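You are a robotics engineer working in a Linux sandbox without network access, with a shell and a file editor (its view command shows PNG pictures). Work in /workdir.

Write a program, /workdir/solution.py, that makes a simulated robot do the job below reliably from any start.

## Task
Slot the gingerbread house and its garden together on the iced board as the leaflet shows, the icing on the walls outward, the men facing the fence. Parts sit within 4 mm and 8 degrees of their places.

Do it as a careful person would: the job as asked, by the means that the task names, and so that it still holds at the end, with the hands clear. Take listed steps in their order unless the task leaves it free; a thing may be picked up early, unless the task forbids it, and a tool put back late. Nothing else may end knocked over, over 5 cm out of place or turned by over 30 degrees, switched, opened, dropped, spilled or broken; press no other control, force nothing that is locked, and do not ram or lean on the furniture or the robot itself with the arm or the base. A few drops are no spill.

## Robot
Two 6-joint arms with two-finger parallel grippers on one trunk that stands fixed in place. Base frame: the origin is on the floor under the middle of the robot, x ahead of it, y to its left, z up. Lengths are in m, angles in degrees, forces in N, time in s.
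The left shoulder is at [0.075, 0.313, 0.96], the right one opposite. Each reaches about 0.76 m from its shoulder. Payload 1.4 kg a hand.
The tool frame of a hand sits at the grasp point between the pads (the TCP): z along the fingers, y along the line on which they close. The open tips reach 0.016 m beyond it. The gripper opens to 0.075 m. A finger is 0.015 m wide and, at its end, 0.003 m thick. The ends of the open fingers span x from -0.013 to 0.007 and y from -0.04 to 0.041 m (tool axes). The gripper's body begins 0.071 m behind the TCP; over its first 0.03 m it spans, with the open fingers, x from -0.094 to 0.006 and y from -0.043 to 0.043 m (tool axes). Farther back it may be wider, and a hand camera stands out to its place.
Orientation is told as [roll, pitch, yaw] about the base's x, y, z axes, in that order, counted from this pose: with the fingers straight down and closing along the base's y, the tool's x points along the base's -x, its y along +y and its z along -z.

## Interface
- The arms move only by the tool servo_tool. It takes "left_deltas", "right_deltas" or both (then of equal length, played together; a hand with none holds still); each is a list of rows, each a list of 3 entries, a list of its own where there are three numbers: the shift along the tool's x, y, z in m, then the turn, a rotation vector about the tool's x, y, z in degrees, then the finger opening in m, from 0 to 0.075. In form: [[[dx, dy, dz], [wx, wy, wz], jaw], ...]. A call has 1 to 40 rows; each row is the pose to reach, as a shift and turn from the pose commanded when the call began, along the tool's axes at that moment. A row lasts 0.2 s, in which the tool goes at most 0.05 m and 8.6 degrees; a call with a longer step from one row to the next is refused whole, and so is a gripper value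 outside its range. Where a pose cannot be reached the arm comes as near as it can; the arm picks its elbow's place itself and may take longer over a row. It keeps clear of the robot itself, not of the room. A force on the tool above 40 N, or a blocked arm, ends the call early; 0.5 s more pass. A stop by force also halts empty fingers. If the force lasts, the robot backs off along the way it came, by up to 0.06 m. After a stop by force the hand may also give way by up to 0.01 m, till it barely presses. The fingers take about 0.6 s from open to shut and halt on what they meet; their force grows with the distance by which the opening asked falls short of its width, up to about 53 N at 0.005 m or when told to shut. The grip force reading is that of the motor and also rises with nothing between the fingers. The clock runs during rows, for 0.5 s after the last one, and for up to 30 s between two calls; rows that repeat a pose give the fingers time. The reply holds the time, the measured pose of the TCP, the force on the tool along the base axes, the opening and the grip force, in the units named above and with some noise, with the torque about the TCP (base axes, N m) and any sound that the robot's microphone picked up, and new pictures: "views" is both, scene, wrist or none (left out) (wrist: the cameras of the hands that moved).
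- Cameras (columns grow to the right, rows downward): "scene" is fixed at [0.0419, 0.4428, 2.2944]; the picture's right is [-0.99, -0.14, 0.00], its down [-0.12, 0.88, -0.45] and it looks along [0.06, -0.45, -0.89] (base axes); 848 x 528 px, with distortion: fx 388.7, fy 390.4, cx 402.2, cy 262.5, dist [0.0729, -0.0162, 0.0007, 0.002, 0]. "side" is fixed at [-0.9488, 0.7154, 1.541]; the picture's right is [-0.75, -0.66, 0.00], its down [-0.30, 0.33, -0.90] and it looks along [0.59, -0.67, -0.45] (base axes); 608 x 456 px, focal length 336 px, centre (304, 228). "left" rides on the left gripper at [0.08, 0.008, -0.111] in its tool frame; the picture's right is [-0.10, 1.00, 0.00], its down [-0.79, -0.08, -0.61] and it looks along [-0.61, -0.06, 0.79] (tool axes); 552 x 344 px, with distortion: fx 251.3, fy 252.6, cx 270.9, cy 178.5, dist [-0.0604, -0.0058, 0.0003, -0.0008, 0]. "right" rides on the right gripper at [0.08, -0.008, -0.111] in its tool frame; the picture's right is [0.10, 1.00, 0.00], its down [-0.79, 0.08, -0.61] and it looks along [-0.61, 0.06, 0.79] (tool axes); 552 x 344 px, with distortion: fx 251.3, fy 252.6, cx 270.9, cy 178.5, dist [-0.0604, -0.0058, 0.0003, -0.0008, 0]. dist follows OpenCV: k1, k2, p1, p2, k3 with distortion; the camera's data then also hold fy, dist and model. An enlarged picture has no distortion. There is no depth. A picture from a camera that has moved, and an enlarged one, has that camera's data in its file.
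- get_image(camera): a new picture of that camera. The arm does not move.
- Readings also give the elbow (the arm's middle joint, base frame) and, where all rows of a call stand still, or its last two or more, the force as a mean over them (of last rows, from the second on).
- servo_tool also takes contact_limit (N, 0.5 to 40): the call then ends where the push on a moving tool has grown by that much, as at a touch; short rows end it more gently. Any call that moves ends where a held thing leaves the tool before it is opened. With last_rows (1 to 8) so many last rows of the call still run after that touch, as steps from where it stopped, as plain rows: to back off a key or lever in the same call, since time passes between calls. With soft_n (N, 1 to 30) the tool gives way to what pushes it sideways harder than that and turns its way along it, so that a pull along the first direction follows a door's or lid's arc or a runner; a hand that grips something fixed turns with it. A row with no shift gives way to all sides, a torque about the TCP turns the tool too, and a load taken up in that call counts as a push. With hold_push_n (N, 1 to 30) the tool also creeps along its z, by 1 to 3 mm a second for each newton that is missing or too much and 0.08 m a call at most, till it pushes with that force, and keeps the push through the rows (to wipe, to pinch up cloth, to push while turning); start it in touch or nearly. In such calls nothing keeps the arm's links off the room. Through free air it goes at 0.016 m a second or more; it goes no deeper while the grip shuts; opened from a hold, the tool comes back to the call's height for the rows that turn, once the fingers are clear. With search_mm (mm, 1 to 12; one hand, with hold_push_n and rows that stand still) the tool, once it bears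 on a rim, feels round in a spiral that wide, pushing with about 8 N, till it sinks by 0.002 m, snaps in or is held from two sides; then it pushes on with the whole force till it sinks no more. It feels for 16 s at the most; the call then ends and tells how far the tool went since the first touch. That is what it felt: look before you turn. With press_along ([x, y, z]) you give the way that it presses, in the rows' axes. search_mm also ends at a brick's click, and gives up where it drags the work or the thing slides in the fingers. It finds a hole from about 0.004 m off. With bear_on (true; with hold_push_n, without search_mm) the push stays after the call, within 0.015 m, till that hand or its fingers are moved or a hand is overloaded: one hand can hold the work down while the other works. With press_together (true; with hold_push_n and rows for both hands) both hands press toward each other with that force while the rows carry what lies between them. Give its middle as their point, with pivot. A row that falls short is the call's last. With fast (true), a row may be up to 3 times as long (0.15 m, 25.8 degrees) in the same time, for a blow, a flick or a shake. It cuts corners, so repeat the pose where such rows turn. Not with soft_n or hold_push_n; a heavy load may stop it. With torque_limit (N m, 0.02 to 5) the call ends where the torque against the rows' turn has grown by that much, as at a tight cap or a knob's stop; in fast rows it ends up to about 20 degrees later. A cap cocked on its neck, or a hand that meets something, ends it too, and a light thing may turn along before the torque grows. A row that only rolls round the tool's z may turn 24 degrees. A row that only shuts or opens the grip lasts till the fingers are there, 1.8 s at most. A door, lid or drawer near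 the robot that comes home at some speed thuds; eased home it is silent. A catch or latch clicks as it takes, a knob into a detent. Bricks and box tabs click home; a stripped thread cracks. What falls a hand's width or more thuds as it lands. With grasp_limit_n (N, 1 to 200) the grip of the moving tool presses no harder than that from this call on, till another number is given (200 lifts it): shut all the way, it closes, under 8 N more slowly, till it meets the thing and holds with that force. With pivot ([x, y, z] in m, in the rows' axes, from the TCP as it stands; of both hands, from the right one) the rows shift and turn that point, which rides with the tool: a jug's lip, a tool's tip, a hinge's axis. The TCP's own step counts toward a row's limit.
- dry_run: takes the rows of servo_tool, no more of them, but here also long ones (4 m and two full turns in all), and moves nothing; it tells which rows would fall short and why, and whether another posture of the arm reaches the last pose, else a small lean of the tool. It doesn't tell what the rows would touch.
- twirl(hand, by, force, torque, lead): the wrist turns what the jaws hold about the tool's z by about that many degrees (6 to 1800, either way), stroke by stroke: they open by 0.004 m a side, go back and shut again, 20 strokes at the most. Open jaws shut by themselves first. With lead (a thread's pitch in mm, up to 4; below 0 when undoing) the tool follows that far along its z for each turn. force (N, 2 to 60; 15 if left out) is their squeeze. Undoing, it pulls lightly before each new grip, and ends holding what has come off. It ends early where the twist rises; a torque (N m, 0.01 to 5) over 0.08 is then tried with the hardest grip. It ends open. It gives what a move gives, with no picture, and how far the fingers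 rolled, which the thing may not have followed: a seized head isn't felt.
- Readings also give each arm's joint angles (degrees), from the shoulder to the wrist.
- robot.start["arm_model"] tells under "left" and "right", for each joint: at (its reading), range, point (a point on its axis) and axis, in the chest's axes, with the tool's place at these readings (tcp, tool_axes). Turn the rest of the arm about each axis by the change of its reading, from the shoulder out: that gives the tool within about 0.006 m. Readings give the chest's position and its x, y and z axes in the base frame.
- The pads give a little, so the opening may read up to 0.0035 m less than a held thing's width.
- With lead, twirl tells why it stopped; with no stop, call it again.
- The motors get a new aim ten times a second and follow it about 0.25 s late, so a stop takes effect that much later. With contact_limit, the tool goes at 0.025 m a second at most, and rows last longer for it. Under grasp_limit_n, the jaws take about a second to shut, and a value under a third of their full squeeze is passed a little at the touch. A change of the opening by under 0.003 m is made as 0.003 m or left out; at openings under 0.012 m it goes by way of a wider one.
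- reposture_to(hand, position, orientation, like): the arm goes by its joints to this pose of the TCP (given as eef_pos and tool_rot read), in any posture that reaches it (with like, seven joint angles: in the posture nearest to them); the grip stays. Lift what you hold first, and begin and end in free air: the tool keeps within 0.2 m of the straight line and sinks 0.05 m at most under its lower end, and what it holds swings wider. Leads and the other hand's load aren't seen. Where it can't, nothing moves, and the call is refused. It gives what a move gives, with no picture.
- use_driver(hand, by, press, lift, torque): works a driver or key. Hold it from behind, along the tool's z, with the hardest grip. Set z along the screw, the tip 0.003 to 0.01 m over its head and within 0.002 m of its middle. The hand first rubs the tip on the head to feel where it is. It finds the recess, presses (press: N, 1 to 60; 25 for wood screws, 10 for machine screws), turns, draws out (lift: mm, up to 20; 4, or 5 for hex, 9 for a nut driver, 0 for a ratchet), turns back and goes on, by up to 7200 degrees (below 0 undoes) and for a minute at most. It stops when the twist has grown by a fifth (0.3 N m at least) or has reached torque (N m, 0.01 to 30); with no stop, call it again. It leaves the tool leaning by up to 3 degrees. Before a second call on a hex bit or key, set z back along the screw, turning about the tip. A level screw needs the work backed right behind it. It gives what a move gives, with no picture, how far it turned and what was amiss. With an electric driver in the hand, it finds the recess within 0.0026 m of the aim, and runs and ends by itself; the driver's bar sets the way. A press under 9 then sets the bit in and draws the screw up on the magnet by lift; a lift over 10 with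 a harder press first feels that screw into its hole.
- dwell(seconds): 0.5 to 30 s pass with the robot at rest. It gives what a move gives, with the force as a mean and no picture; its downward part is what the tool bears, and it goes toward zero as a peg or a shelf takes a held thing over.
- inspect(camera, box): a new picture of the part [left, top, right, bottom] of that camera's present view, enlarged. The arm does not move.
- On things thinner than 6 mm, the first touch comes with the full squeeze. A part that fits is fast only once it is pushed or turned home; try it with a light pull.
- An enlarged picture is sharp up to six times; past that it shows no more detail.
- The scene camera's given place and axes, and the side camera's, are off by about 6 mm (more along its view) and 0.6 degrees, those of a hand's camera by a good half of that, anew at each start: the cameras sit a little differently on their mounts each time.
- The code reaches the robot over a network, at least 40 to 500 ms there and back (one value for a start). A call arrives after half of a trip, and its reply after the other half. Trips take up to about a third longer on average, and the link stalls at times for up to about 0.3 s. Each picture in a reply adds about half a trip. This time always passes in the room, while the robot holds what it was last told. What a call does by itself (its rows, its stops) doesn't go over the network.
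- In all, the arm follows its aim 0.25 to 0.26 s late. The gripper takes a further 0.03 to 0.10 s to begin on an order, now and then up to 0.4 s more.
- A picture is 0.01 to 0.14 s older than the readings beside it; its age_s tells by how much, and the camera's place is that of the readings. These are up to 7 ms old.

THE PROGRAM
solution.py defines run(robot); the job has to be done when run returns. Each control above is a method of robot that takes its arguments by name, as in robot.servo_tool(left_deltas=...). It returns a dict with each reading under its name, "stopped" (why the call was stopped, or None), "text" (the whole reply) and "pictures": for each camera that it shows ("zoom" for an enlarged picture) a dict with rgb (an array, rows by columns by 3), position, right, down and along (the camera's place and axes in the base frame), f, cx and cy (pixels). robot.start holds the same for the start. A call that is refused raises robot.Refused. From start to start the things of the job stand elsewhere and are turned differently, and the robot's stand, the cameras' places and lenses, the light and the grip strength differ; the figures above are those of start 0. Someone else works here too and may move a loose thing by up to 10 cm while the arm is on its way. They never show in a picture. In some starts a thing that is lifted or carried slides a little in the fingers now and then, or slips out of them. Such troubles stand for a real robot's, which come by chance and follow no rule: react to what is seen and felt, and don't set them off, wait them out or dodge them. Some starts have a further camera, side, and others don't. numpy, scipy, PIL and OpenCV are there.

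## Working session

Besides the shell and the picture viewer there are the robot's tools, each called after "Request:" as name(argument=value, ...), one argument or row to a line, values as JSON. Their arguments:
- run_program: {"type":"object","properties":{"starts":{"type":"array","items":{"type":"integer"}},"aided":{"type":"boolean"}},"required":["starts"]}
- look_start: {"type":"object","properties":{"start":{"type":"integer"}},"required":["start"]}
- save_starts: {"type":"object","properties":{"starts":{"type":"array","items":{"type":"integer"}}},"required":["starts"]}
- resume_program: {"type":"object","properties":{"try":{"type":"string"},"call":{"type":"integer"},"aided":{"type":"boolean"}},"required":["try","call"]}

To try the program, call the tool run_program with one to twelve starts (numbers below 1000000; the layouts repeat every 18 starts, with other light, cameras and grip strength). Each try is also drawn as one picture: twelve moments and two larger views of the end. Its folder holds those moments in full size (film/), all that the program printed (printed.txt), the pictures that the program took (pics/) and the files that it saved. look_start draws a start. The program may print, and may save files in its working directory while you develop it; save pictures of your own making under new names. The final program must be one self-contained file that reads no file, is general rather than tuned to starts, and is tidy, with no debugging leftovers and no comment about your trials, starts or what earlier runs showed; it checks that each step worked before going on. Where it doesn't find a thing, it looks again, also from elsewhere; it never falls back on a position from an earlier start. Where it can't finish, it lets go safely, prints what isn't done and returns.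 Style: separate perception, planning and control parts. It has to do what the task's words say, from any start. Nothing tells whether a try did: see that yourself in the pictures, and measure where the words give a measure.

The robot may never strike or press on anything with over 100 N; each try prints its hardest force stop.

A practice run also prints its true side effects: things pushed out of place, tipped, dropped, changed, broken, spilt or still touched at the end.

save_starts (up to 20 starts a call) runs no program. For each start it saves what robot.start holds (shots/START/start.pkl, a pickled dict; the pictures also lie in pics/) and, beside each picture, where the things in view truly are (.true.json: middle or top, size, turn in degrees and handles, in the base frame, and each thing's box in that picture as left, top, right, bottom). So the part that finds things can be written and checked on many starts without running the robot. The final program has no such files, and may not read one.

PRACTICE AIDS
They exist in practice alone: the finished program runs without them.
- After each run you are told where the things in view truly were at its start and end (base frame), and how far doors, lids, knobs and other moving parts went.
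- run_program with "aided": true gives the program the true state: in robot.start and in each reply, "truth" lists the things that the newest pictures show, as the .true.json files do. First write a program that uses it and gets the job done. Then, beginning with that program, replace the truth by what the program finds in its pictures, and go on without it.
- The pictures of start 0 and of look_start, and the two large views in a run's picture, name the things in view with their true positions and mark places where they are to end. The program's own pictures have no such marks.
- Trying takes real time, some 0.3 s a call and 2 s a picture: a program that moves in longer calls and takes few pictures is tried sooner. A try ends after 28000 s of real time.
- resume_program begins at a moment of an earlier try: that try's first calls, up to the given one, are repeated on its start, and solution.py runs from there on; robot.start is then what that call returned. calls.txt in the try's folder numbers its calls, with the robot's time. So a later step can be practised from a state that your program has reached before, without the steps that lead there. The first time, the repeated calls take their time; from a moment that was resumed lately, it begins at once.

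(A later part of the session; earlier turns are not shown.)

```bash
cd /workdir && cat src/a_geometry.py src/b_kit.py src/b_robot.py
```

```text
"""Build the gingerbread house and its garden on the iced board, in the leaflet's order.

Parts of this file: geometry, the kit's shapes, perception, planning, control, and the job.
Lengths are in metres and angles in radians, except where a name or comment says mm or degrees.
"""
import functools

import cv2
import numpy as np
from scipy.spatial.transform import Rotation

# ======================================================================================
# Geometry
# ======================================================================================

MM = 1e-3
DEG = np.pi / 180
UP = np.array([0.0, 0.0, 1.0])
FINGERS_DOWN = np.diag([-1.0, 1.0, -1.0, 1.0])


class Setback(Exception):
    """A step did not work out."""


class Unseen(Setback):
    """A thing is not where it should be."""

    def __init__(self, thing):
        super().__init__(f"the {thing.name} is not to be seen")
        self.thing = thing


def pose(x=0.0, y=0.0, z=0.0, yaw=0.0, pitch=0.0, roll=0.0):
    """4 x 4 pose from a place and from turns about the fixed x (roll), y (pitch) and z (yaw) axes."""
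    T = np.eye(4)
    T[:3, :3] = Rotation.from_euler("xyz", [roll, pitch, yaw]).as_matrix()
    T[:3, 3] = x, y, z
    return T


def placed(x, y, z=0.0, yaw=0.0):
    """The same for a level pose in millimetres and degrees."""
    return pose(x * MM, y * MM, z * MM, yaw * DEG)


def inverse(T):
    out = np.eye(4)
    out[:3, :3] = T[:3, :3].T
    out[:3, 3] = -T[:3, :3].T @ T[:3, 3]
    return out


def apply(T, points):
    """Points moved by one pose, or by each of an array of poses."""
    if T.ndim == 2:
        return np.asarray(points) @ T[:3, :3].T + T[:3, 3]
    return points @ T[:, :3, :3].transpose(0, 2, 1) + T[:, None, :3, 3]


def from_step(step):
    """Pose from six numbers: a shift and a rotation vector."""
    T = np.eye(4)
    T[:3, :3] = Rotation.from_rotvec(step[3:]).as_matrix()
    T[:3, 3] = step[:3]
    return T


def to_step(T):
    return np.r_[T[:3, 3], Rotation.from_matrix(T[:3, :3]).as_rotvec()]


def gap(A, B):
    """The step that leads from pose A to pose B, in A's axes."""
    return to_step(inverse(A) @ B)


def blend(A, B, share):
    return A @ from_step(gap(A, B) * share)


def shifted(T, shift):
    out = T.copy()
    out[..., :3, 3] += shift
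    return out


def yaw_of(T):
    return np.arctan2(T[1, 0], T[0, 0])


def wrap(angle):
    return (angle + np.pi) % (2 * np.pi) - np.pi


def unit(v):
    return v / np.maximum(np.linalg.norm(v, axis=-1, keepdims=True), 1e-12)


def spread(shift_mm, turn_deg):
    """Six standard deviations of a pose, each given as one number or as three."""
    return np.r_[np.ones(3) * shift_mm * MM, np.ones(3) * turn_deg * DEG]


class Prism:
    """A flat outline with holes (mm), drawn out along one axis from `low` to `high` (mm)."""

    AXES = {"z": np.eye(3), "y": np.array([[1.0, 0, 0], [0, 0, 1], [0, 1, 0]]),
            "x": np.array([[0.0, 1, 0], [0, 0, 1], [1, 0, 0]])}

    def __init__(self, outline, holes, axis, low, high, colour):
        self.rings = [self._wound(outline, 1)] + [self._wound(hole, -1) for hole in holes]
        self.axes = self.AXES[axis]
        self.low, self.high, self.colour = low * MM, high * MM, colour
        self.starts = np.vstack(self.rings)
        self.sides = np.vstack([np.roll(ring, -1, 0) - ring for ring in self.rings])
        self.box = np.array([[*self.starts.min(0), self.low], [*self.starts.max(0), self.high]])

    @staticmethod
    def _wound(ring, sense):
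        ring = np.array(ring, float) * MM
        after = np.roll(ring, -1, 0)
        area = np.sum(ring[:, 0] * after[:, 1] - ring[:, 1] * after[:, 0])
        return ring if area * sense > 0 else ring[::-1]

    def edges(self):
        """Each convex edge as (start, end, normal of one face, normal of the other, is a hole's edge)."""
        for number, ring in enumerate(self.rings):
            after = np.roll(ring, -1, 0)
            along = unit(after - ring)
            normals = np.c_[along[:, 1], -along[:, 0], np.zeros(len(ring))]
            for i in range(len(ring)):
                found = [([*ring[i], level], [*after[i], level], cap * UP, normals[i])
                         for level, cap in ((self.low, -1), (self.high, 1))]
                if np.cross(normals[i - 1], normals[i])[2] > 1e-3:
                    found.append(([*ring[i], self.low], [*ring[i], self.high], normals[i - 1], normals[i]))
                for edge in found:
                    yield (*(np.array(edge) @ self.axes), number > 0)

    def _covers(self, flat):
        """Whether points of the outline's plane lie on the material."""
        rel = flat[:, None, :] - self.starts
        rise = self.sides[:, 1]
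        spans = (rel[..., 1] < 0) != (rel[..., 1] < rise)
        left = rel[..., 0] < self.sides[:, 0] * rel[..., 1] / np.where(rise == 0, 1, rise)
        return (spans & left).sum(1) % 2 == 1

    def hides(self, eye, points):
        """Whether the prism lies between the eye and each point."""
        eye, rays = self.axes @ eye, (points - eye) @ self.axes.T
        ends = (self.box[:, None, :] - eye) / np.where(np.abs(rays) < 1e-9, 1e-9, rays)
        enter, leave = np.maximum(ends.min(0).max(1), 0), np.minimum(ends.max(0).min(1), 1)
        hidden = enter < leave
        if hidden.any():
            first = eye[:2] + rays[hidden, :2] * enter[hidden, None]
            run = rays[hidden, :2] * (leave - enter)[hidden, None]
            rel = self.starts - first[:, None, :]
            det = run[:, None, 0] * self.sides[:, 1] - run[:, None, 1] * self.sides[:, 0]
            det = np.where(np.abs(det) < 1e-15, 1e-15, det)
            on_run = (rel[..., 0] * self.sides[:, 1] - rel[..., 1] * self.sides[:, 0]) / det
            on_side = (rel[..., 0] * run[:, None, 1] - rel[..., 1] * run[:, None, 0]) / det
            crosses = ((on_run >= 0) & (on_run <= 1) & (on_side >= 0) & (on_side <= 1)).any(1)
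            hidden[hidden] = crosses | self._covers(first + run / 2)
        return hidden

    def distance(self, points):
        """How far each point is from the prism; negative inside."""
        local = points @ self.axes.T
        rel = local[:, None, :2] - self.starts
        share = np.clip((rel * self.sides).sum(2) / (self.sides ** 2).sum(1), 0, 1)
        flat = np.linalg.norm(rel - share[..., None] * self.sides, axis=2).min(1)
        flat = np.where(self._covers(local[:, :2]), -flat, flat)
        deep = np.maximum(self.low - local[:, 2], local[:, 2] - self.high)
        return np.hypot(np.maximum(flat, 0), np.maximum(deep, 0)) + np.minimum(np.maximum(flat, deep), 0)


class Shape:
    """Prisms that make one rigid thing, with points strung along its edges for matching to pictures."""

    def __init__(self, *prisms, spacing=1.0):
        self.prisms = prisms
        rows, colours = [], []
        for prism in prisms:
            for start, end, first, second, in_hole in prism.edges():
                length = np.linalg.norm(end - start)
                count = max(1, int(length / (spacing * MM)))
                for k in range(count):
                    share = (k + 0.5) / count
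                    rows.append(np.r_[start + (end - start) * share, (end - start) / length, first, second,
                                      in_hole, min(share, 1 - share) * length, length / count])
                    colours.append(prism.colour)
        rows = np.array(rows)
        self.points, self.along, self.first, self.second = (rows[:, k:k + 3] for k in (0, 3, 6, 9))
        self.in_hole, self.to_corner, self.pitch = rows[:, 12] > 0, rows[:, 13], rows[:, 14]
        self.colours = np.array(colours)
        corners = np.vstack([prism.box @ prism.axes for prism in prisms])
        self.box = np.array([corners.min(0), corners.max(0)])
        self.sparse = self.points[::max(1, len(self.points) // 150)]

    def distance(self, points):
        return np.min([prism.distance(points) for prism in self.prisms], axis=0)


class Body:
    """A frame that hangs on another frame (or on the robot's base), with a shape if it is a thing."""

    def __init__(self, name, shape=None, local=None, parent=None):
        self.name, self.shape, self.parent = name, shape, parent
        self.local = np.eye(4) if local is None else local

    @property
    def world(self):
        return self.local if self.parent is None else self.parent.world @ self.local

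    def hangs_on(self, other):
        return self is other or (self.parent is not None and self.parent.hangs_on(other))

    def hang_on(self, parent):
        """Change the parent without moving."""
        world = self.world
        self.parent, self.local = parent, world if parent is None else inverse(parent.world) @ world


# ======================================================================================
# The kit: shapes of its parts, and their places in the racks and on the board (mm)
# ======================================================================================
# A biscuit's frame: origin in the middle of its foot, x along it, z up, icing toward -y.
# The board's frame: origin in the middle of its top, x along it, the fence toward -y.
# A rack's frame: origin on its top under the gable, axes as those of the biscuits in it.

WHITE, WOOD, GINGER, RED, GREEN, CANDY, BLACK = range(7)
THICK = 7.0
SLOT = 8.0
SLOT_DEPTH = 12.0
ROOF_PITCH = 40 * DEG
APEX = 125.0


def mirrored(half):
    return [*half, *((-x, y) for x, y in half[::-1] if x != 0)]


def rectangle(x, y, width, depth):
    return [(x + a * width / 2, y + b * depth / 2) for a, b in ((-1, -1), (1, -1), (1, 1), (-1, 1))]


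def arc(x, y, radius, first=0, last=345, count=24):
    return [(x + radius * np.cos(a), y + radius * np.sin(a)) for a in np.linspace(first, last, count) * DEG]


def biscuit(half, holes=(), colour=GINGER):
    return Shape(Prism(mirrored(half), holes, "y", -THICK / 2, THICK / 2, colour))


def on_slope(down, out):
    """The point of a gable's outline that lies so far down from its apex and so far out from its slope."""
    cos, sin = np.cos(ROOF_PITCH), np.sin(ROOF_PITCH)
    return down * cos + out * sin, APEX - down * sin + out * cos


def gable(holes):
    peg = [on_slope(*p) for p in ((30.5, 0), (30.5, 7), (28, 10), (21, 10), (18.5, 7), (18.5, 0))]
    return biscuit([(55, 0), (56, 2), (56, 78), (44.2, 87.9), (44.2, 48), (35.8, 48), (35.8, 84), (34.5, 96),
                    *peg, (0, APEX)], holes)


def rack_shape(side, slots):
    holes = [arc(side * x, y, 6.7) if length is None else rectangle(side * x, y, length, SLOT)
             for x, y, length in slots]
    return Shape(Prism(rectangle(side * 45, -110, 240, 280), holes, "z", -17, 0, WOOD))


DOOR_GABLE = gable([mirrored([(12, 12), *arc(0, 47, 12, 0, 90, 4)[:-1], (0, 59)])])
WINDOW_GABLE = gable([])
WALL = biscuit([(30.6, 0), (31.8, 4), (31.8, 36), (40.2, 36), (40.2, 4), (41.4, 0), (52, 0), (52, 72)])
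DOOR = biscuit([(11.5, 0), (12.5, 2), *arc(0, 44.5, 12.5, 0, 90, 5)[:-1], (0, 57)], colour=RED)
SHORT_TREE = biscuit([(13, 0), (14, 2), (14, 20), (28, 20), (17.5, 44), (22.5, 44), (12, 68), (5.4, 68),
                      (4.2, 64), (4.2, 44)], colour=GREEN)
TALL_TREE = biscuit([(4.2, 32), (4.2, 4), (5.4, 0), (14, 0), (14, 8), (28, 8), (17.5, 32), (22.5, 32), (12, 56),
                     (17, 56), (0, 86)], colour=GREEN)
MAN = biscuit([(15, 0), (16, 2), (16, 16), (14.5, 18), (9.5, 42), (20, 42), (24, 45), (25, 49), (24, 53), (20, 56),
               (6, 56), *arc(0, 66.5, 11.5, -40, 90, 7)[:-1], (0, 78)], [[(-3, 17), (3, 17), (0, 27)]])
FENCE = biscuit([(37, 0), (38, 2), (38, 36), (28.5, 46), (19, 36), (9.5, 46), (0, 36)])
POST = Shape(Prism(arc(0, 0, 6), [], "z", 0, 60, CANDY))
RIDGE_STICK = Shape(Prism(arc(0, 0, 6), [], "x", -50, 50, CANDY))
# A roof's frame: origin in the middle of its underside, x toward the eave, y along the ridge.
ROOF_HOLE, KNOB = -20.0, -5.0
ROOF = Shape(Prism(rectangle(0, 0, 86, 112), [rectangle(ROOF_HOLE, y, 14.3, 9.2) for y in (-36, 36)], "z", 0, THICK,
                   GINGER),
             Prism(arc(KNOB, 0, 10), [], "z", THICK, 20, RED), Prism(arc(KNOB, 0, 8), [], "z", 20, 23, RED))

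BOARD_SLOTS = [(0, 76, 113.4, SLOT), (0, 4, 113.4, SLOT), (19, -17, SLOT, 26.2), (-108, 35, 29.2, SLOT),
               (108, 20, 33.2, SLOT), (-70, -45, 33.2, SLOT), (-88, -90, 77.4, SLOT), (88, -90, 77.4, SLOT)]
BOARD = Shape(Prism([p for x, y, a in ((128, 98, 0), (-128, 98, 90), (-128, -98, 180), (128, -98, 270))
                     for p in arc(x, y, 12, a, a + 90, 4)],
                    [rectangle(*slot) for slot in BOARD_SLOTS] + [arc(x, -90, 6.7) for x in (-28, 28)],
                    "z", -SLOT_DEPTH, 0, WHITE))
RACK_SLOTS = [(0, 0, 114), (0, -60, 106), (115, -60, 33.2), (-15, -115, 78), (135, -115, None), (115, 0, 29.5)]
RACKS = {"left": rack_shape(1, RACK_SLOTS + [(70, -115, 26.5)]), "right": rack_shape(-1, RACK_SLOTS)}


# Where the fingers can pinch a slab to slide it: x, y, the width between them, and how high their tips are.
BOARD_HANDLES = [(0, 40, 64, -9), (-40, 40, 64, -9), (40, 40, 64, -9), (-70, -67.5, 37, -9), (-70, -102, 16, -9),
                 (70, -102, 16, -9)]
RACK_HANDLES = [(5, -115, THICK, 8), (30, -30, 52, -9), (5, -87.5, 47, -9)]


class Slab(Body):
    """The board or a rack: it lies loose on the table, its top `height` above it."""

    def __init__(self, name, shape, height, handles):
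        super().__init__(name, shape)
        self.height, self.handles = height * MM, np.array(handles) * MM
        self.found, self.lay_at = False, None

    def covers(self, point):
        local = apply(inverse(self.world), point)[:2]
        return bool(((local > self.shape.box[0, :2]) & (local < self.shape.box[1, :2])).all())


class Slant:
    """A way into an opening: one corner of the foot goes first, set back from its place, and is then slid up to
    one side of the opening after another. Each slide is given by its heading, the corner's distance from the
    part's middle that way, the setback, and the angle by which the part leans that way."""

    def __init__(self, *slides):
        heading, reach, setback, lean = np.array(slides, float).reshape(-1, 4).T[..., None]
        self.ways = np.c_[np.cos(heading * DEG), np.sin(heading * DEG), 0 * heading]
        self.corner, self.setbacks = (self.ways * reach * MM).sum(0), self.ways * setback * MM
        self.turn = (np.cross(UP, self.ways) * lean * DEG).sum(0)


def corners_first(foot):
    """The four slants of a biscuit with a foot of this half width."""
    tip = np.arctan(1.75 / foot) / DEG + 1
    return [Slant((across, THICK / 2, 3.5, 8), (along, foot, 2.5, tip)) for across in (90, 270) for along in (0, 180)]


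class Kind:
    """How one kind of part is held and put in (mm, degrees).

    spots: where (x, z) the fingers may take it; width and squeeze: what is then between them, and with what force.
    headings, tilt: turns of the hand about the part's z, and its greatest lean. The fingers keep `room` from other
    things; below 0 their tips may graze what the part lies on. turns, rolls: turns about its z and its x that leave
    it as it was. It comes down along its z: it is clear of everything `rise` above its place, and meets its
    opening `entry` above it, at one of the `slants`. play: the spread of its pose when it is in its place.
    """

    def __init__(self, shape, spots, slants=(Slant(),), width=THICK, squeeze=25, headings=(0, 180), tilt=55, room=1,
                 turns=(0,), rolls=(0,), rise=22, entry=SLOT_DEPTH, play=((0.5, 0.5, 0.4), (2, 0.4, 0.5))):
        self.shape, self.slants, self.squeeze, self.play = shape, slants, squeeze, spread(*map(np.array, play))
        self.width, self.room, self.rise, self.entry = width * MM, room * MM, rise * MM, entry * MM
        self.turns = np.array([pose(yaw=turn * DEG, roll=roll * DEG) for turn in turns for roll in rolls])
        self.grips = np.array([placed(x, 0, z, heading) @ pose(pitch=lean * DEG) @ FINGERS_DOWN
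                               for x, z in spots for heading in headings for lean in range(-tilt, tilt + 1, 5)])
        self.lying = [self._lying(turn) for turn in ((0,) if shape in (ROOF, RIDGE_STICK) else (90, -90)[:3 - len(turns[:2])])]
        self.bearings = np.arange(0, 180 if shape in (POST, RIDGE_STICK) else 360, 10) * DEG

    def _lying(self, roll):
        """The part's pose when it lies, rolled by so much, on the middle of a level frame."""
        T = pose(roll=roll * DEG)
        corners = apply(T, self.shape.box)
        return shifted(T, -np.r_[corners[:, :2].mean(0), corners[:, 2].min()])


class Part(Body):
    """A piece of the kit. `home` is its place in its hand's rack and `goal` its place on the board, where it may
    rest on other parts. `seat` is the place in which it now sits, if any."""

    def __init__(self, name, kind, hand, home, goal, rests_on=()):
        super().__init__(name, kind.shape)
        self.kind, self.hand, self.goal, self.rests_on = kind, hand, goal, rests_on
        self.lies = self.shape in (ROOF, RIDGE_STICK)
        self.home = placed(SIDES[hand] * home[0], *home[1:])
        self.found = self.fitted = False
        self.seat = None if self.lies else self.home

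    @property
    def middle(self):
        return apply(self.world, self.shape.box.mean(0))

    def place(self):
        """Its goal, moved along with the parts that it rests on."""
        point = apply(self.goal, np.array([0, 0, 0 if self.lies else 0.03]))
        moves = [apply(each.local @ inverse(each.seat), point) - point for each in self.rests_on if each.fitted]
        return shifted(self.goal, np.mean(moves or [0 * point], axis=0) * [1, 1, 0])


def kit_parts():
    """All parts, in the order in which the leaflet puts them together."""
    either_way, any_way, foot = (0, 180), range(0, 360, 15), -SLOT_DEPTH
    door_gable, window_gable = (Kind(shape, [(0, 113)], corners_first(55)) for shape in (DOOR_GABLE, WINDOW_GABLE))
    wall = Kind(WALL, [(0, 66), (-12, 66), (12, 66)], [Slant((90, 0, 2.5, 0))], rise=94, entry=76,
                play=((0.8, 0.6, 0.6), (1.2, 0.6, 0.6)))
    door = Kind(DOOR, [(0, 52), (-5, 52), (5, 52), (-9, 50), (9, 50)], corners_first(11.5), turns=either_way)
    roof = Kind(ROOF, [(KNOB, 23)], width=20, squeeze=10, headings=any_way, tilt=40, rise=24, entry=10,
                play=((1.2, 2.5, 0.8), (0.7, 1.2, 0.8)))
    stick = Kind(RIDGE_STICK, [(x, 11) for x in (0, -16, 16, -32, 32)], width=12, tilt=30, room=-2.5, turns=either_way,
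                 rolls=(0, -10, 10, -20, 20), rise=20, entry=4, play=((3, 1, 1), (0, 1, 1)))
    short_tree = Kind(SHORT_TREE, [(0, 48)], corners_first(13), turns=either_way)
    tall_tree = Kind(TALL_TREE, [(0, 76)], turns=either_way, rise=66, entry=56, play=((0.8, 0.8, 0.5), (1.5, 1.5, 2)))
    man = Kind(MAN, [(0, 68)], corners_first(15))
    fence = Kind(FENCE, [(0, 35)], corners_first(37), turns=either_way)
    post = Kind(POST, [(0, 52)], [Slant((heading, 6, 3, 14)) for heading in range(0, 360, 45)], width=12,
                headings=any_way, tilt=30, turns=any_way, play=((0.5, 0.5, 1), (2.5, 2.5, 0)))
    slope = placed(0, 0, APEX + foot) @ pose(pitch=ROOF_PITCH) @ placed(24.5 - ROOF_HOLE, 0)
    gables = [Part("door gable", door_gable, "left", (0, 0, foot), placed(0, 4, foot)),
              Part("window gable", window_gable, "right", (0, 0, foot), placed(0, 76, foot, 180))]
    roofs = [Part("left roof", roof, "left", (0, -190, 0, 0), placed(0, 40, 0, 180) @ slope, gables),
             Part("right roof", roof, "right", (0, -190, 0, 0), placed(0, 40) @ slope, gables)]
    trunk = Part("short tree", short_tree, "left", (115, 0, foot), placed(-108, 35, foot))
    return [
        *gables,
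        Part("left wall", wall, "left", (0, -60, foot), placed(-40, 40, 0, -90), gables),
        Part("right wall", wall, "right", (0, -60, foot), placed(40, 40, 0, 90), gables),
        Part("door", door, "left", (70, -115, foot), placed(19, -17, foot, 90)),
        *roofs,
        Part("ridge stick", stick, "right", (115, -195, 6, 90), placed(0, 40, APEX + foot + 7, 90)),
        trunk,
        Part("tall tree", tall_tree, "right", (115, 0, foot), placed(-108, 35, 0, 90), [trunk]),
        Part("left man", man, "left", (115, -60, foot), placed(-70, -45, foot)),
        Part("right man", man, "right", (115, -60, foot), placed(108, 20, foot)),
        Part("left fence", fence, "left", (-15, -115, foot), placed(-88, -90, foot)),
        Part("right fence", fence, "right", (-15, -115, foot), placed(88, -90, foot)),
        Part("left post", post, "left", (135, -115, foot), placed(-28, -90, foot)),
        Part("right post", post, "right", (135, -115, foot), placed(28, -90, foot))]


# ======================================================================================
# The robot: links of an arm, and the shape of a gripper
# ======================================================================================
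# Joints: base turn, shoulder, elbow, wrist pitch, wrist yaw, roll. `side` is 1 for left, -1 for right.

SIDES = {"left": 1, "right": -1}
ARM_BASE = np.array([0.06, 0.3, 0.96])
SHOULDER_OUT, UPPER_ARM, WRIST, HAND_LENGTH, TCP_OUT = 0.02, 0.264, 0.074, 0.1663, 0.044
FOREARM, FOREARM_BEND = np.hypot(0.245, 0.06), np.arctan2(0.06, 0.245)
JOINT_RANGE = np.array([[-148, 173], [-88, 118], [26, 175], [-88, 88], [2, 178], [-118, 118]]) * DEG
CAMERA_MOUNTS = {"left": from_step([0.08, 0.008, -0.11, -0.4965, -0.546, 1.6025]),
                 "right": from_step([0.08, -0.008, -0.11, -0.5335, -0.483, 1.416])}
WIDE_OPEN = 0.075
RELEASE = 0.009
TABLE_HEIGHT = ARM_BASE[2] - 0.22


def dot(a, b):
    return (a * b).sum(-1)


def arm_plane(azimuth):
    """The level directions along the arm and across it."""
    cos, sin = np.cos(azimuth), np.sin(azimuth)
    return np.stack([cos, sin, 0 * cos], -1), np.stack([-sin, cos, 0 * cos], -1)


def tool_pose(side, joints):
    """Pose of the tool for one set of joint angles or for an array of them."""
    turn, shoulder, elbow, pitch, yaw, roll = (np.asarray(joints)[..., k, None] for k in range(6))
    out, across = arm_plane(-side * turn[..., 0])
    fore, lean, swing = shoulder + elbow - FOREARM_BEND, np.pi - shoulder - elbow - pitch, side * (yaw - np.pi / 2)
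    down = np.sin(lean) * out - np.cos(lean) * UP
    wrist = (ARM_BASE * [1, side, 1] + (SHOULDER_OUT + UPPER_ARM * np.sin(shoulder) + FOREARM * np.sin(fore)) * out
             + (UPPER_ARM * np.cos(shoulder) + FOREARM * np.cos(fore)) * UP + WRIST * down)
    z = np.cos(swing) * down + np.sin(swing) * across
    back = -np.cos(lean) * out - np.sin(lean) * UP
    x = np.cos(roll) * back - side * np.sin(roll) * np.cross(z, back)
    T = np.zeros(z.shape[:-1] + (4, 4))
    T[..., :3, :] = np.stack([x, np.cross(z, x), z, wrist + HAND_LENGTH * z + TCP_OUT * x], -1)
    T[..., 3, 3] = 1
    return T


def forearm(side, joints):
    """Points along the arm from the elbow to the hand, for one set of joint angles or for an array of them."""
    turn, shoulder, elbow, pitch = (np.asarray(joints)[..., k, None] for k in range(4))
    out, fore, lean = arm_plane(-side * turn[..., 0])[0], shoulder + elbow - FOREARM_BEND, shoulder + elbow + pitch
    at_elbow = ARM_BASE * [1, side, 1] + SHOULDER_OUT * out + UPPER_ARM * (np.sin(shoulder) * out + np.cos(shoulder) * UP)
    at_wrist = at_elbow + FOREARM * (np.sin(fore) * out + np.cos(fore) * UP)
    at_hand = at_wrist + WRIST * (np.sin(lean) * out + np.cos(lean) * UP)
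    return np.concatenate([np.linspace(at_elbow, at_wrist, 6, axis=-2), at_hand[..., None, :]], -2)


def joint_angles(side, T):
    """Joint angles for one pose of the tool or for an array of them. Out of reach, the arm is straight."""
    x, z = T[..., :3, 0], T[..., :3, 2]
    wrist = T[..., :3, 3] - HAND_LENGTH * z - TCP_OUT * x - ARM_BASE * [1, side, 1]
    azimuth = np.arctan2(wrist[..., 1], wrist[..., 0])
    out, across = arm_plane(azimuth)
    lean = np.arctan2(dot(z, out), -z[..., 2])
    far = dot(wrist, out) - SHOULDER_OUT - WRIST * np.sin(lean)
    high = wrist[..., 2] + WRIST * np.cos(lean)
    bend = np.arccos(np.clip((far ** 2 + high ** 2 - UPPER_ARM ** 2 - FOREARM ** 2) / (2 * UPPER_ARM * FOREARM), -1, 1))
    shoulder = np.arctan2(far, high) - np.arctan2(FOREARM * np.sin(bend), UPPER_ARM + FOREARM * np.cos(bend))
    elbow = bend + FOREARM_BEND
    back = -np.cos(lean)[..., None] * out - np.sin(lean)[..., None] * UP
    return np.stack([-side * azimuth, shoulder, elbow, np.pi - shoulder - elbow - lean,
                     np.pi / 2 + side * np.arcsin(np.clip(dot(z, across), -1, 1)),
                     -side * np.arctan2(dot(x, np.cross(z, back)), dot(x, back))], -1)


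def joint_margin(joints):
    """Degrees by which the joints keep off their stops, and the elbow off the straight arm."""
    stops = np.minimum(joints - JOINT_RANGE[:, 0], JOINT_RANGE[:, 1] - joints).min(-1)
    return np.minimum(stops, (joints[..., 2] - FOREARM_BEND) / 2 - 6 * DEG) / DEG


def jacobian(side, joints):
    """Shift and turn of the tool, in its own axes, for a unit turn of each joint."""
    here = tool_pose(side, joints)
    return np.array([gap(here, T) for T in tool_pose(side, joints + np.eye(6) * 1e-5)]).T / 1e-5


# A finger (mm, tool frame): the x of its flat front, its thickness by z, and the x of its back by z.
FINGER_FRONT, FINGER_END = 5.4, 13.7
FINGER_THICKNESS = [(2.9, FINGER_END), (2.9, 12), (7.6, -14), (14.4, -30), (22.7, -50), (23.3, -58), (23.3, -66)]
FINGER_BACK = [(-6.6, FINGER_END), (-9.4, 10), (-18.1, 0), (-27.9, -15), (-37.4, -30), (-48.5, -45), (-72, -55),
               (-94, -66)]


def finger_shape(side):
    """The two faces of a finger that make its outline for the hand's camera, with its pad at y = 0."""
    front = [(0, -66), (0, FINGER_END), *((side * y, z) for y, z in FINGER_THICKNESS)]
    pad = [(FINGER_FRONT, -66), (FINGER_FRONT, FINGER_END), *FINGER_BACK]
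    return Shape(Prism(front, [], "x", FINGER_FRONT - 0.2, FINGER_FRONT, BLACK),
                 Prism(pad, [], "y", min(0, side * 0.2), max(0, side * 0.2), BLACK))


FINGERS = {side: finger_shape(side) for side in (-1, 1)}
FINGER_HULL = [(-9, FINGER_END), (-94, -64)]
GRIPPER = Shape(Prism([(FINGER_FRONT, -66), (FINGER_FRONT, FINGER_END), *FINGER_BACK], [], "y", -11, 11, BLACK),
                Prism([(8, -50), (8, -110), (-8, -110), (-8, -280), (-80, -280), (-80, -110), (-94, -110), (-94, -60),
                       (-60, -50)], [], "y", -45, 45, BLACK),
                Prism(rectangle(85, -122, 46, 48), [], "y", -32, 32, BLACK), spacing=10)
TRUNK = Body("trunk", Shape(Prism(rectangle(40, 0, 250, 900), [], "z", 790, 862, BLACK),
                            *(Prism(arc(60, y, 55, 0, 315, 8), [], "z", 862, 1020, BLACK) for y in (-300, 300)),
                            Prism(rectangle(-40, 0, 140, 140), [], "z", 0, 1500, BLACK), spacing=200))


def box_points(low, high, spacing):
    axes = [np.linspace(a, b, int(np.ceil((b - a) / spacing)) + 1) for a, b in zip(low, high)]
    grid = np.stack(np.meshgrid(*axes), -1).reshape(-1, 3)
    return grid[((grid == low) | (grid == high)).any(1)]


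@functools.lru_cache
def gripper_points(opening):
    """Points over the outside of the fingers, the gripper's body and its camera."""
    parts = [box_points((-94, -45, -110), (8, 45, -70), 15), box_points((-80, -38, -200), (-8, 38, -110), 24),
             box_points((62, -32, -146), (108, 32, -98), 12)]
    for z in (16, 12, 8, 4, 0, -5, -10, -16, -22, -29, -36, -44, -52, -60):
        thick, back = (np.interp(-z, [-p[1] for p in line], [p[0] for p in line])
                       for line in (FINGER_THICKNESS, FINGER_HULL))
        ring = box_points((back, 0, z), (FINGER_FRONT + 1, thick, z), 6 if z > -20 else 10) + [0, opening / MM / 2, 0]
        parts += [ring, ring * [1, -1, 1]]
    return np.vstack(parts) * MM
```

```bash
cd /workdir && cat src/c_perception.py
```

```text
# ======================================================================================
# Perception
# ======================================================================================

def rising(value, low, high):
    return np.clip((value - low) / (high - low), 0, 1)


def colour_share(rgb, colour):
    """How much (0 to 1) white-balanced pixels look like a colour of the kit."""
    red, green, blue = (np.log(rgb[..., k] + 6) for k in range(3))
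    warm, yellow = red - green, green - blue
    if colour == GINGER:
        return rising(warm, 0.3, 0.46) * rising(yellow, 0.15, 0.35)
    if colour == RED:
        return rising(warm, 0.5, 0.8) * rising(-yellow, -0.35, -0.15)
    if colour == GREEN:
        return rising(-warm, 0.05, 0.3) * rising(yellow, 0.0, 0.2)
    if colour == WOOD:
        return rising(-warm, -0.3, -0.2) * rising(yellow, 0.1, 0.2)
    if colour == BLACK:
        return rising(-green, -np.log(110), -np.log(70)) * rising(-np.abs(red - blue), -0.5, -0.25)
    if colour == CANDY:
        return rising(-yellow, -0.24, -0.12) * rising(red, np.log(60), np.log(90)) * rising(warm, -0.2, -0.1)
    return rising(-np.abs(red - blue), -0.32, -0.18) * rising(green, np.log(80), np.log(120))


class Picture:
    """One image with its lens. `camera` is a frame with x to the right, y down and z along the view."""

    def __init__(self, data, camera, balance=(1.0, 1.0, 1.0)):
        self.camera = camera
        self.rgb = np.asarray(data["rgb"], np.float32) * np.asarray(balance, np.float32)
        self.height, self.width = self.rgb.shape[:2]
        self.focal = np.array([data["f"], data.get("fy", data["f"])])
        self.centre = np.array([data["cx"], data["cy"]])
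        self.dist = np.array(data.get("dist", np.zeros(5)))
        self.blocked = np.zeros((self.height, self.width), np.uint8)
        self._shares = {}

    @staticmethod
    def reported_pose(data):
        T = np.eye(4)
        T[:3, :3] = Rotation.from_matrix(np.array([data["right"], data["down"], data["along"]]).T).as_matrix()
        T[:3, 3] = data["position"]
        return T

    def pixels(self, local):
        """Pixels of points given in the camera's frame; far outside the picture if they are not in front."""
        flat = local[..., :2] / np.maximum(local[..., 2:], 1e-3)
        x, y = flat[..., 0], flat[..., 1]
        k1, k2, p1, p2, k3 = self.dist
        r = np.minimum(x * x + y * y, 2.5)
        gain = 1 + r * (k1 + r * (k2 + r * k3))
        bent = np.stack([x * gain + 2 * p1 * x * y + p2 * (r + 2 * x * x),
                         y * gain + 2 * p2 * x * y + p1 * (r + 2 * y * y)], -1)
        return np.where((r < 2.5)[..., None], self.centre + self.focal * bent, -1e4)

    def project(self, points):
        return self.pixels(apply(inverse(self.camera.world), points))

    def shows(self, pixels, border=3):
        inside = ((pixels > border) & (pixels < np.array([self.width, self.height]) - border)).all(-1)
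        columns, rows = np.moveaxis(np.where(inside[..., None], pixels, 0).astype(int), -1, 0)
        return inside & (self.blocked[rows, columns] == 0)

    def hides(self, points, scene):
        return hidden(self.camera.world[:3, 3], points, [body for body in scene if not self.camera.hangs_on(body)])

    def block(self, hand, opening):
        """Leave out what the gripper's body hides and, if their opening is given, what the fingers hide."""
        self.blocked[:] = 0
        front = FINGER_FRONT * MM
        outlines = [[(front, y * MM, z * MM) for y, z in ((-66, -59), (66, -59), (66, -100), (-66, -100))]]
        for side, shape in FINGERS.items() if opening is not None else ():
            face, pad = (prism.starts for prism in shape.prisms)
            outlines += [[(front, y + side * opening / 2, z) for y, z in face],
                         [(x, side * opening / 2, z) for x, z in pad]]
        for outline in outlines:
            ring = np.array(outline)
            dense = np.linspace(ring, np.roll(ring, -1, 0), 6, axis=1).reshape(-1, 3)
            pixels = self.project(apply(hand.world, dense))
            cv2.fillPoly(self.blocked, [pixels[pixels[:, 0] > -1e4].astype(np.int32)], 1)
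        width = 2 * int(self.focal[0] / 110) + 1
        self.blocked = cv2.dilate(self.blocked, np.ones((width, width), np.uint8))

    def sample(self, image, pixels):
        """Values of an image of this picture's size at a two-dimensional array of pixels."""
        return cv2.remap(image, (pixels - 0.5).astype(np.float32), None, cv2.INTER_LINEAR,
                         borderMode=cv2.BORDER_REPLICATE)

    def share(self, colour, blur=0.0):
        """A map of where a colour is; candy is where red and white are close together."""
        if (colour, blur) not in self._shares:
            if blur:
                image = cv2.GaussianBlur(self.share(colour), (0, 0), blur)
            elif colour == CANDY:
                red, white = (self.share(each, self.focal[0] / 90) for each in (RED, WHITE))
                image = np.minimum(5 * red, 2.5 * white).clip(max=1)
            else:
                image = colour_share(self.rgb, colour).astype(np.float32)
            self._shares[colour, blur] = image
        return self._shares[colour, blur]


class Contour:
    """The points of a body's edges that a picture should show, and the picture's edges found beside them.

    Distances in the picture count in `grain`s: a pixel, or half a millimetre on the body where that is more.
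    """

    def __init__(self, picture, body, scene, spacing=4.0):
        self.picture, self.body = picture, body
        shape = body.shape
        to_camera = inverse(picture.camera.world) @ body.world
        eye = inverse(to_camera)[:3, 3]
        self.grain = max(1.0, 0.5 * MM * picture.focal[0] / max(np.linalg.norm(eye - shape.box.mean(0)), 0.05))
        view = unit(eye - shape.points)
        facing = np.c_[dot(view, shape.first), dot(view, shape.second)]
        slab = np.isin(shape.colours, (WHITE, WOOD))
        outline = (facing[:, 0] > 0) != (facing[:, 1] > 0)
        crease = (facing > 0.12).all(1) & (dot(shape.first, shape.second) < 0.8) & (shape.colours != CANDY)
        wanted = np.where(slab, (shape.first[:, 2] > 0.9) & (outline | shape.in_hole), outline | crease)

        local = apply(to_camera, shape.points)
        pixels = picture.pixels(local)
        tangent = (picture.pixels(local + shape.along @ to_camera[:3, :3].T * 1e-4) - pixels) / 1e-4
        scale = np.linalg.norm(tangent, axis=1) / self.grain
        off_corner = np.where(shape.pitch < 2 * shape.to_corner, 1.5, 0.5)
        wanted &= picture.shows(pixels) & (shape.to_corner * scale > off_corner)
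        walked = np.cumsum(shape.pitch * scale * wanted / np.where(slab & ~shape.in_hole, 2, 1)) // spacing
        index = np.flatnonzero(wanted & (np.diff(walked, prepend=-1) > 0))

        outward = unit(shape.first[index] + shape.second[index])
        lifted = apply(body.world, shape.points[index] + outward * 0.3 * MM)
        index = index[~picture.hides(lifted, scene)]

        self.points, self.colours = shape.points[index], shape.colours[index]
        self.slab, self.crease = slab[index], (crease & ~slab)[index]
        self.normals = unit(tangent[index][:, ::-1] * [1, -1])
        outward = np.where(self.slab[:, None], shape.second[index], shape.first[index] + shape.second[index])
        beside = picture.pixels(local[index] + outward @ to_camera[:3, :3].T * 1e-4) - pixels[index]
        self.normals *= np.where(dot(beside, self.normals) < 0, -1, 1)[:, None]
        self.found = pixels[index]
        self.strength = np.zeros(len(index))
        self.plain = np.zeros(len(index), bool)

    def pixels(self):
        return self.picture.project(apply(self.body.world, self.points))

    def misfit(self):
        """Grains by which each found edge lies outside its point."""
        return dot(self.found - self.pixels(), self.normals) / self.grain

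    def match(self, reach):
        """Look along each point's normal, up to `reach` grains, for the edge that looks like it."""
        if not len(self.points):
            return
        picture, pixels, reach = self.picture, self.pixels(), round(reach * self.grain)
        offsets = np.arange(-reach - 3, reach + 3.1, 0.5)
        line = pixels[:, None] + self.normals[:, None] * offsets[:, None]
        side = self.normals[:, None, ::-1] * [1, -1]
        profile = sum(picture.sample(picture.rgb, line + side * k) for k in (-1, 0, 1)) / 3
        change = (profile[:, 4:-8] + profile[:, 5:-7] - profile[:, 7:-5] - profile[:, 8:-4]) / 2
        inner, outer = profile[:, 2:-10], profile[:, 10:-2]
        offsets = offsets[6:-6]
        size = np.where(self.slab[:, None], np.maximum(change.mean(2), 0), np.linalg.norm(change, axis=2) / 1.7)
        likeness = np.zeros_like(size)
        for colour in np.unique(self.colours):
            rows = self.colours == colour
            inside, outside = colour_share(inner[rows], colour), colour_share(outer[rows], colour)
            likeness[rows] = np.where(self.slab[rows, None], 0.4 + 0.6 * inside,
                                      np.where(self.crease[rows, None], 0.6 * inside * outside,
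                                               inside * (1 - 0.6 * outside)))
            self.plain[rows] = np.minimum(inside, outside).min(1) > 0.5
        level = np.maximum(inner, outer).mean(2) + 25
        score = likeness * np.tanh(size / level / 0.2) * np.exp(-0.5 * (offsets / reach) ** 2)
        peak = np.zeros(size.shape, bool)
        peak[:, 1:-1] = (size[:, 1:-1] > size[:, :-2]) & (size[:, 1:-1] >= size[:, 2:]) & (size[:, 1:-1] > 3)
        score = np.where(peak & picture.shows(line[:, 6:-6], 1), score, 0)
        rows, best = np.arange(len(score)), np.clip(score.argmax(1), 1, len(offsets) - 2)
        before, at, after = (size[rows, best + k] for k in (-1, 0, 1))
        fine = np.clip(0.5 * (before - after) / np.minimum(before - 2 * at + after, -1e-6), -0.5, 0.5)
        self.found = pixels + self.normals * (offsets[best] + 0.5 * fine)[:, None]
        self.strength = rising(score[rows, best], 0.04, 0.4)

    def tally(self):
        """How many points of the outline lie on an edge of the right look, and how many should. A miss counts
        for less where the body's own colour lies on both sides; candy without stripes does not count."""
        hits = ((self.strength > 0.1) & (np.abs(self.misfit()) < 1.3))[~self.crease]
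        wanted = np.where(self.plain[~self.crease] & ~hits, 0.4, 1).sum()
        if hits.any() and self.colours[0] == CANDY:
            inside = self.pixels() - 2 * self.grain * self.normals
            hits = hits * rising(self.picture.sample(self.picture.share(RED), inside[None]).mean(), 0.04, 0.15)
        return np.array([hits.sum(), wanted])


def hidden(eye, points, scene):
    """Whether some body of the scene lies between the eye and each point."""
    covered = np.zeros(len(points), bool)
    for body in scene if len(points) else ():
        back = inverse(body.world)
        local_eye, local = apply(back, eye), apply(back, points)
        for prism in body.shape.prisms:
            covered |= prism.hides(local_eye, local)
    return covered


def set_poses(poses):
    for node, local in poses.items():
        node.local = local


class Fit:
    """The poses of frames, each within its spread, at which the edges of bodies lie on the edges in pictures.

    `free` maps each frame that may move to its six standard deviations, in its own axes. The frames are expected
    where they are, and the fit begins there, unless `expected` and `start` give other poses. They stay unmoved.
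    """

    def __init__(self, pictures, bodies, free, scene, start=(), expected=(), reaches=(8, 5, 3, 2)):
        self.free, before = list(free), {node: node.local for node in free}
        self.expected = before | dict(expected)
        self.stiffness = np.concatenate([np.maximum(free[node], 1e-7) ** -2.0 for node in self.free])
        set_poses(dict(start))
        for number, reach in enumerate(reaches):
            if number % 2 == 0:
                self.contours = [Contour(picture, body, scene) for picture in pictures for body in bodies]
            for contour in self.contours:
                contour.match(reach)
            for _ in range(3):
                self._step(reach / 4)
        self.tallies = {body: sum(each.tally() for each in self.contours if each.body is body) for body in bodies}
        self.poses, self.score = {node: node.local for node in free}, self.quality()
        set_poses(before)

    def adopt(self, *nodes):
        set_poses({node: self.poses[node] for node in nodes or self.free})

    def quality(self, *bodies):
        """The share of the outline of these bodies, or of all, that lies on edges; less if little of it shows."""
        hits, points = sum(self.tallies[body] for body in bodies or self.tallies)
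        return hits / (points + 5)

    def _step(self, tolerance):
        strain = np.concatenate([gap(self.expected[node], node.local) for node in self.free])
        matrix, vector = np.diag(self.stiffness), -self.stiffness * strain
        for contour in self.contours:
            if len(contour.points):
                misfit, slopes = contour.misfit(), self._slopes(contour)
                weights = contour.strength / (1 + (misfit / tolerance) ** 2) ** 2 / (2 * tolerance) ** 2
                matrix += slopes.T @ (slopes * weights[:, None])
                vector += slopes.T @ (weights * misfit)
        self.covariance = np.linalg.inv(matrix)
        for node, step in zip(self.free, (self.covariance @ vector).reshape(-1, 6)):
            node.local = node.local @ from_step(step)

    def _slopes(self, contour):
        """Grains that each point moves along its normal for a unit step of each free frame."""
        camera = contour.picture.camera
        points = apply(contour.body.world, contour.points)
        local = apply(inverse(camera.world), points)
        pull = contour.normals * contour.picture.focal / local[:, 2:] / contour.grain
        pull = np.c_[pull, -dot(pull, local[:, :2]) / local[:, 2]] @ camera.world[:3, :3].T
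        slopes = np.zeros((len(points), 6 * len(self.free)))
        for k, node in enumerate(self.free):
            sign = int(contour.body.hangs_on(node)) - int(camera.hangs_on(node))
            if sign:
                T = node.world
                slopes[:, 6 * k:6 * k + 6] = sign * np.c_[pull @ T[:3, :3],
                                                          np.cross(points - T[:3, 3], pull) @ T[:3, :3]]
        return slopes


def best_of(fits):
    return max(fits, key=lambda fit: fit.score, default=None)


def steps_to_poses(steps):
    T = np.zeros((len(steps), 4, 4))
    T[:, :3, :3], T[:, :3, 3], T[:, 3, 3] = Rotation.from_rotvec(steps[:, 3:]).as_matrix(), steps[:, :3], 1
    return T


class Search:
    """Rough places of a frame that carries bodies, found by trying many poses on blurred colour maps."""

    def __init__(self, picture, root, bodies, scene, count=160):
        self.picture, self.root = picture, root
        eye = picture.camera.world[:3, 3]
        rows = []
        for body in bodies:
            shape, T = body.shape, body.world
            view = unit(apply(inverse(T), eye) - shape.points)
            slab = np.isin(shape.colours, (WHITE, WOOD))
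            outline = (dot(view, shape.first) > 0) != (dot(view, shape.second) > 0)
            index = np.flatnonzero(np.where(slab, shape.first[:, 2] > 0.9, outline))[::3]
            across = unit(np.cross(shape.along[index], view[index]))
            across *= np.sign(dot(across, shape.first[index] + shape.second[index]))[:, None]
            outward = np.where(slab[index, None], shape.second[index], across) @ T[:3, :3].T
            points = apply(T, shape.points[index])
            free = ~picture.hides(points + outward * 0.5 * MM, scene)
            rows.append(np.c_[points, outward, shape.colours[index]][free])
        rows = np.vstack(rows)
        rows = rows[np.linspace(0, len(rows) - 1, min(count, len(rows))).astype(int)]
        back = inverse(root.world)
        self.points, self.outward = apply(back, rows[:, :3]), rows[:, 3:6] @ back[:3, :3].T
        self.colours = rows[:, 6].astype(int)
        self.metres_per_pixel = np.linalg.norm(rows[:, :3] - eye, axis=1).mean() / picture.focal[0] if len(rows) else 1

    def score(self, to_camera, size):
        """For each pose of the root in the camera's frame, the mean step in colour across the outline."""
        picture, total = self.picture, 0
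        blur = round(size / self.metres_per_pixel * 1.4) / 2
        to_camera = to_camera.astype(np.float32)
        for colour in np.unique(self.colours):
            rows = self.colours == colour
            pair = np.vstack([self.points[rows] + k * size * self.outward[rows] for k in (-1, 1)]).astype(np.float32)
            pixels = picture.pixels(pair @ to_camera[:, :3, :3].transpose(0, 2, 1) + to_camera[:, None, :3, 3])
            inside, outside = np.split(picture.sample(picture.share(colour, blur), pixels), 2, axis=1)
            total = total + ((inside - outside) * np.logical_and(*np.split(picture.shows(pixels), 2, axis=1))).sum(1)
        return total / max(len(self.points), 1)

    def scan(self, reach, turns, size, keep):
        """The best few distinct poses of the root within `reach` of where it is, turned about z by `turns`."""
        offsets = np.arange(-reach, reach + 1e-6, size)
        x, y = (grid.ravel() for grid in np.meshgrid(offsets, offsets))
        steps = [np.c_[x, y, np.zeros((len(x), 3)), np.full(len(x), turn)] for turn in turns]
        seen = inverse(self.picture.camera.world) @ self.root.world
        scores = np.concatenate([self.score(seen @ steps_to_poses(step), size) for step in steps])
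        steps, best = np.vstack(steps), []
        while len(best) < keep and scores.max() > 0:
            best.append(steps[scores.argmax()])
            off = steps - best[-1]
            scores[(np.hypot(off[:, 0], off[:, 1]) < 3.1 * size) & (np.abs(wrap(off[:, 5])) < 25 * DEG)] = 0
        return [self.root.local @ T for T in steps_to_poses(np.reshape(best, (-1, 6)))]

    def refine(self, free, sizes):
        """Poses of the frames in `free`, each within its spread, with the best score nearby. Sizes are in mm."""
        nodes, scale = list(free), np.concatenate(list(free.values()))
        camera, random = self.picture.camera, np.random.default_rng(0)
        mean, cloud = np.zeros(len(scale)), np.eye(len(scale))
        for size in np.repeat(sizes, 3) * MM:
            trials = np.vstack([mean, mean + random.standard_normal((300, len(cloud))) @ cloud])
            root, eye = self.root.world, camera.world
            for node, steps in zip(nodes, np.split(trials * scale, len(nodes), axis=1)):
                change = node.world @ steps_to_poses(steps) @ inverse(node.world)
                root = change @ root if self.root.hangs_on(node) else root
                eye = change @ eye if camera.hangs_on(node) else eye
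            scores = self.score(np.linalg.inv(eye) @ root, size) - 0.002 * dot(trials, trials)
            elite = trials[np.argsort(-scores)[:25]]
            cloud = (elite - (0.6 * elite.mean(0) + 0.4 * mean)) * 1.1 / np.sqrt(len(elite))
            mean = elite.mean(0)
        return {node: node.local @ from_step(step) for node, step in zip(nodes, np.split(mean * scale, len(nodes)))}
```

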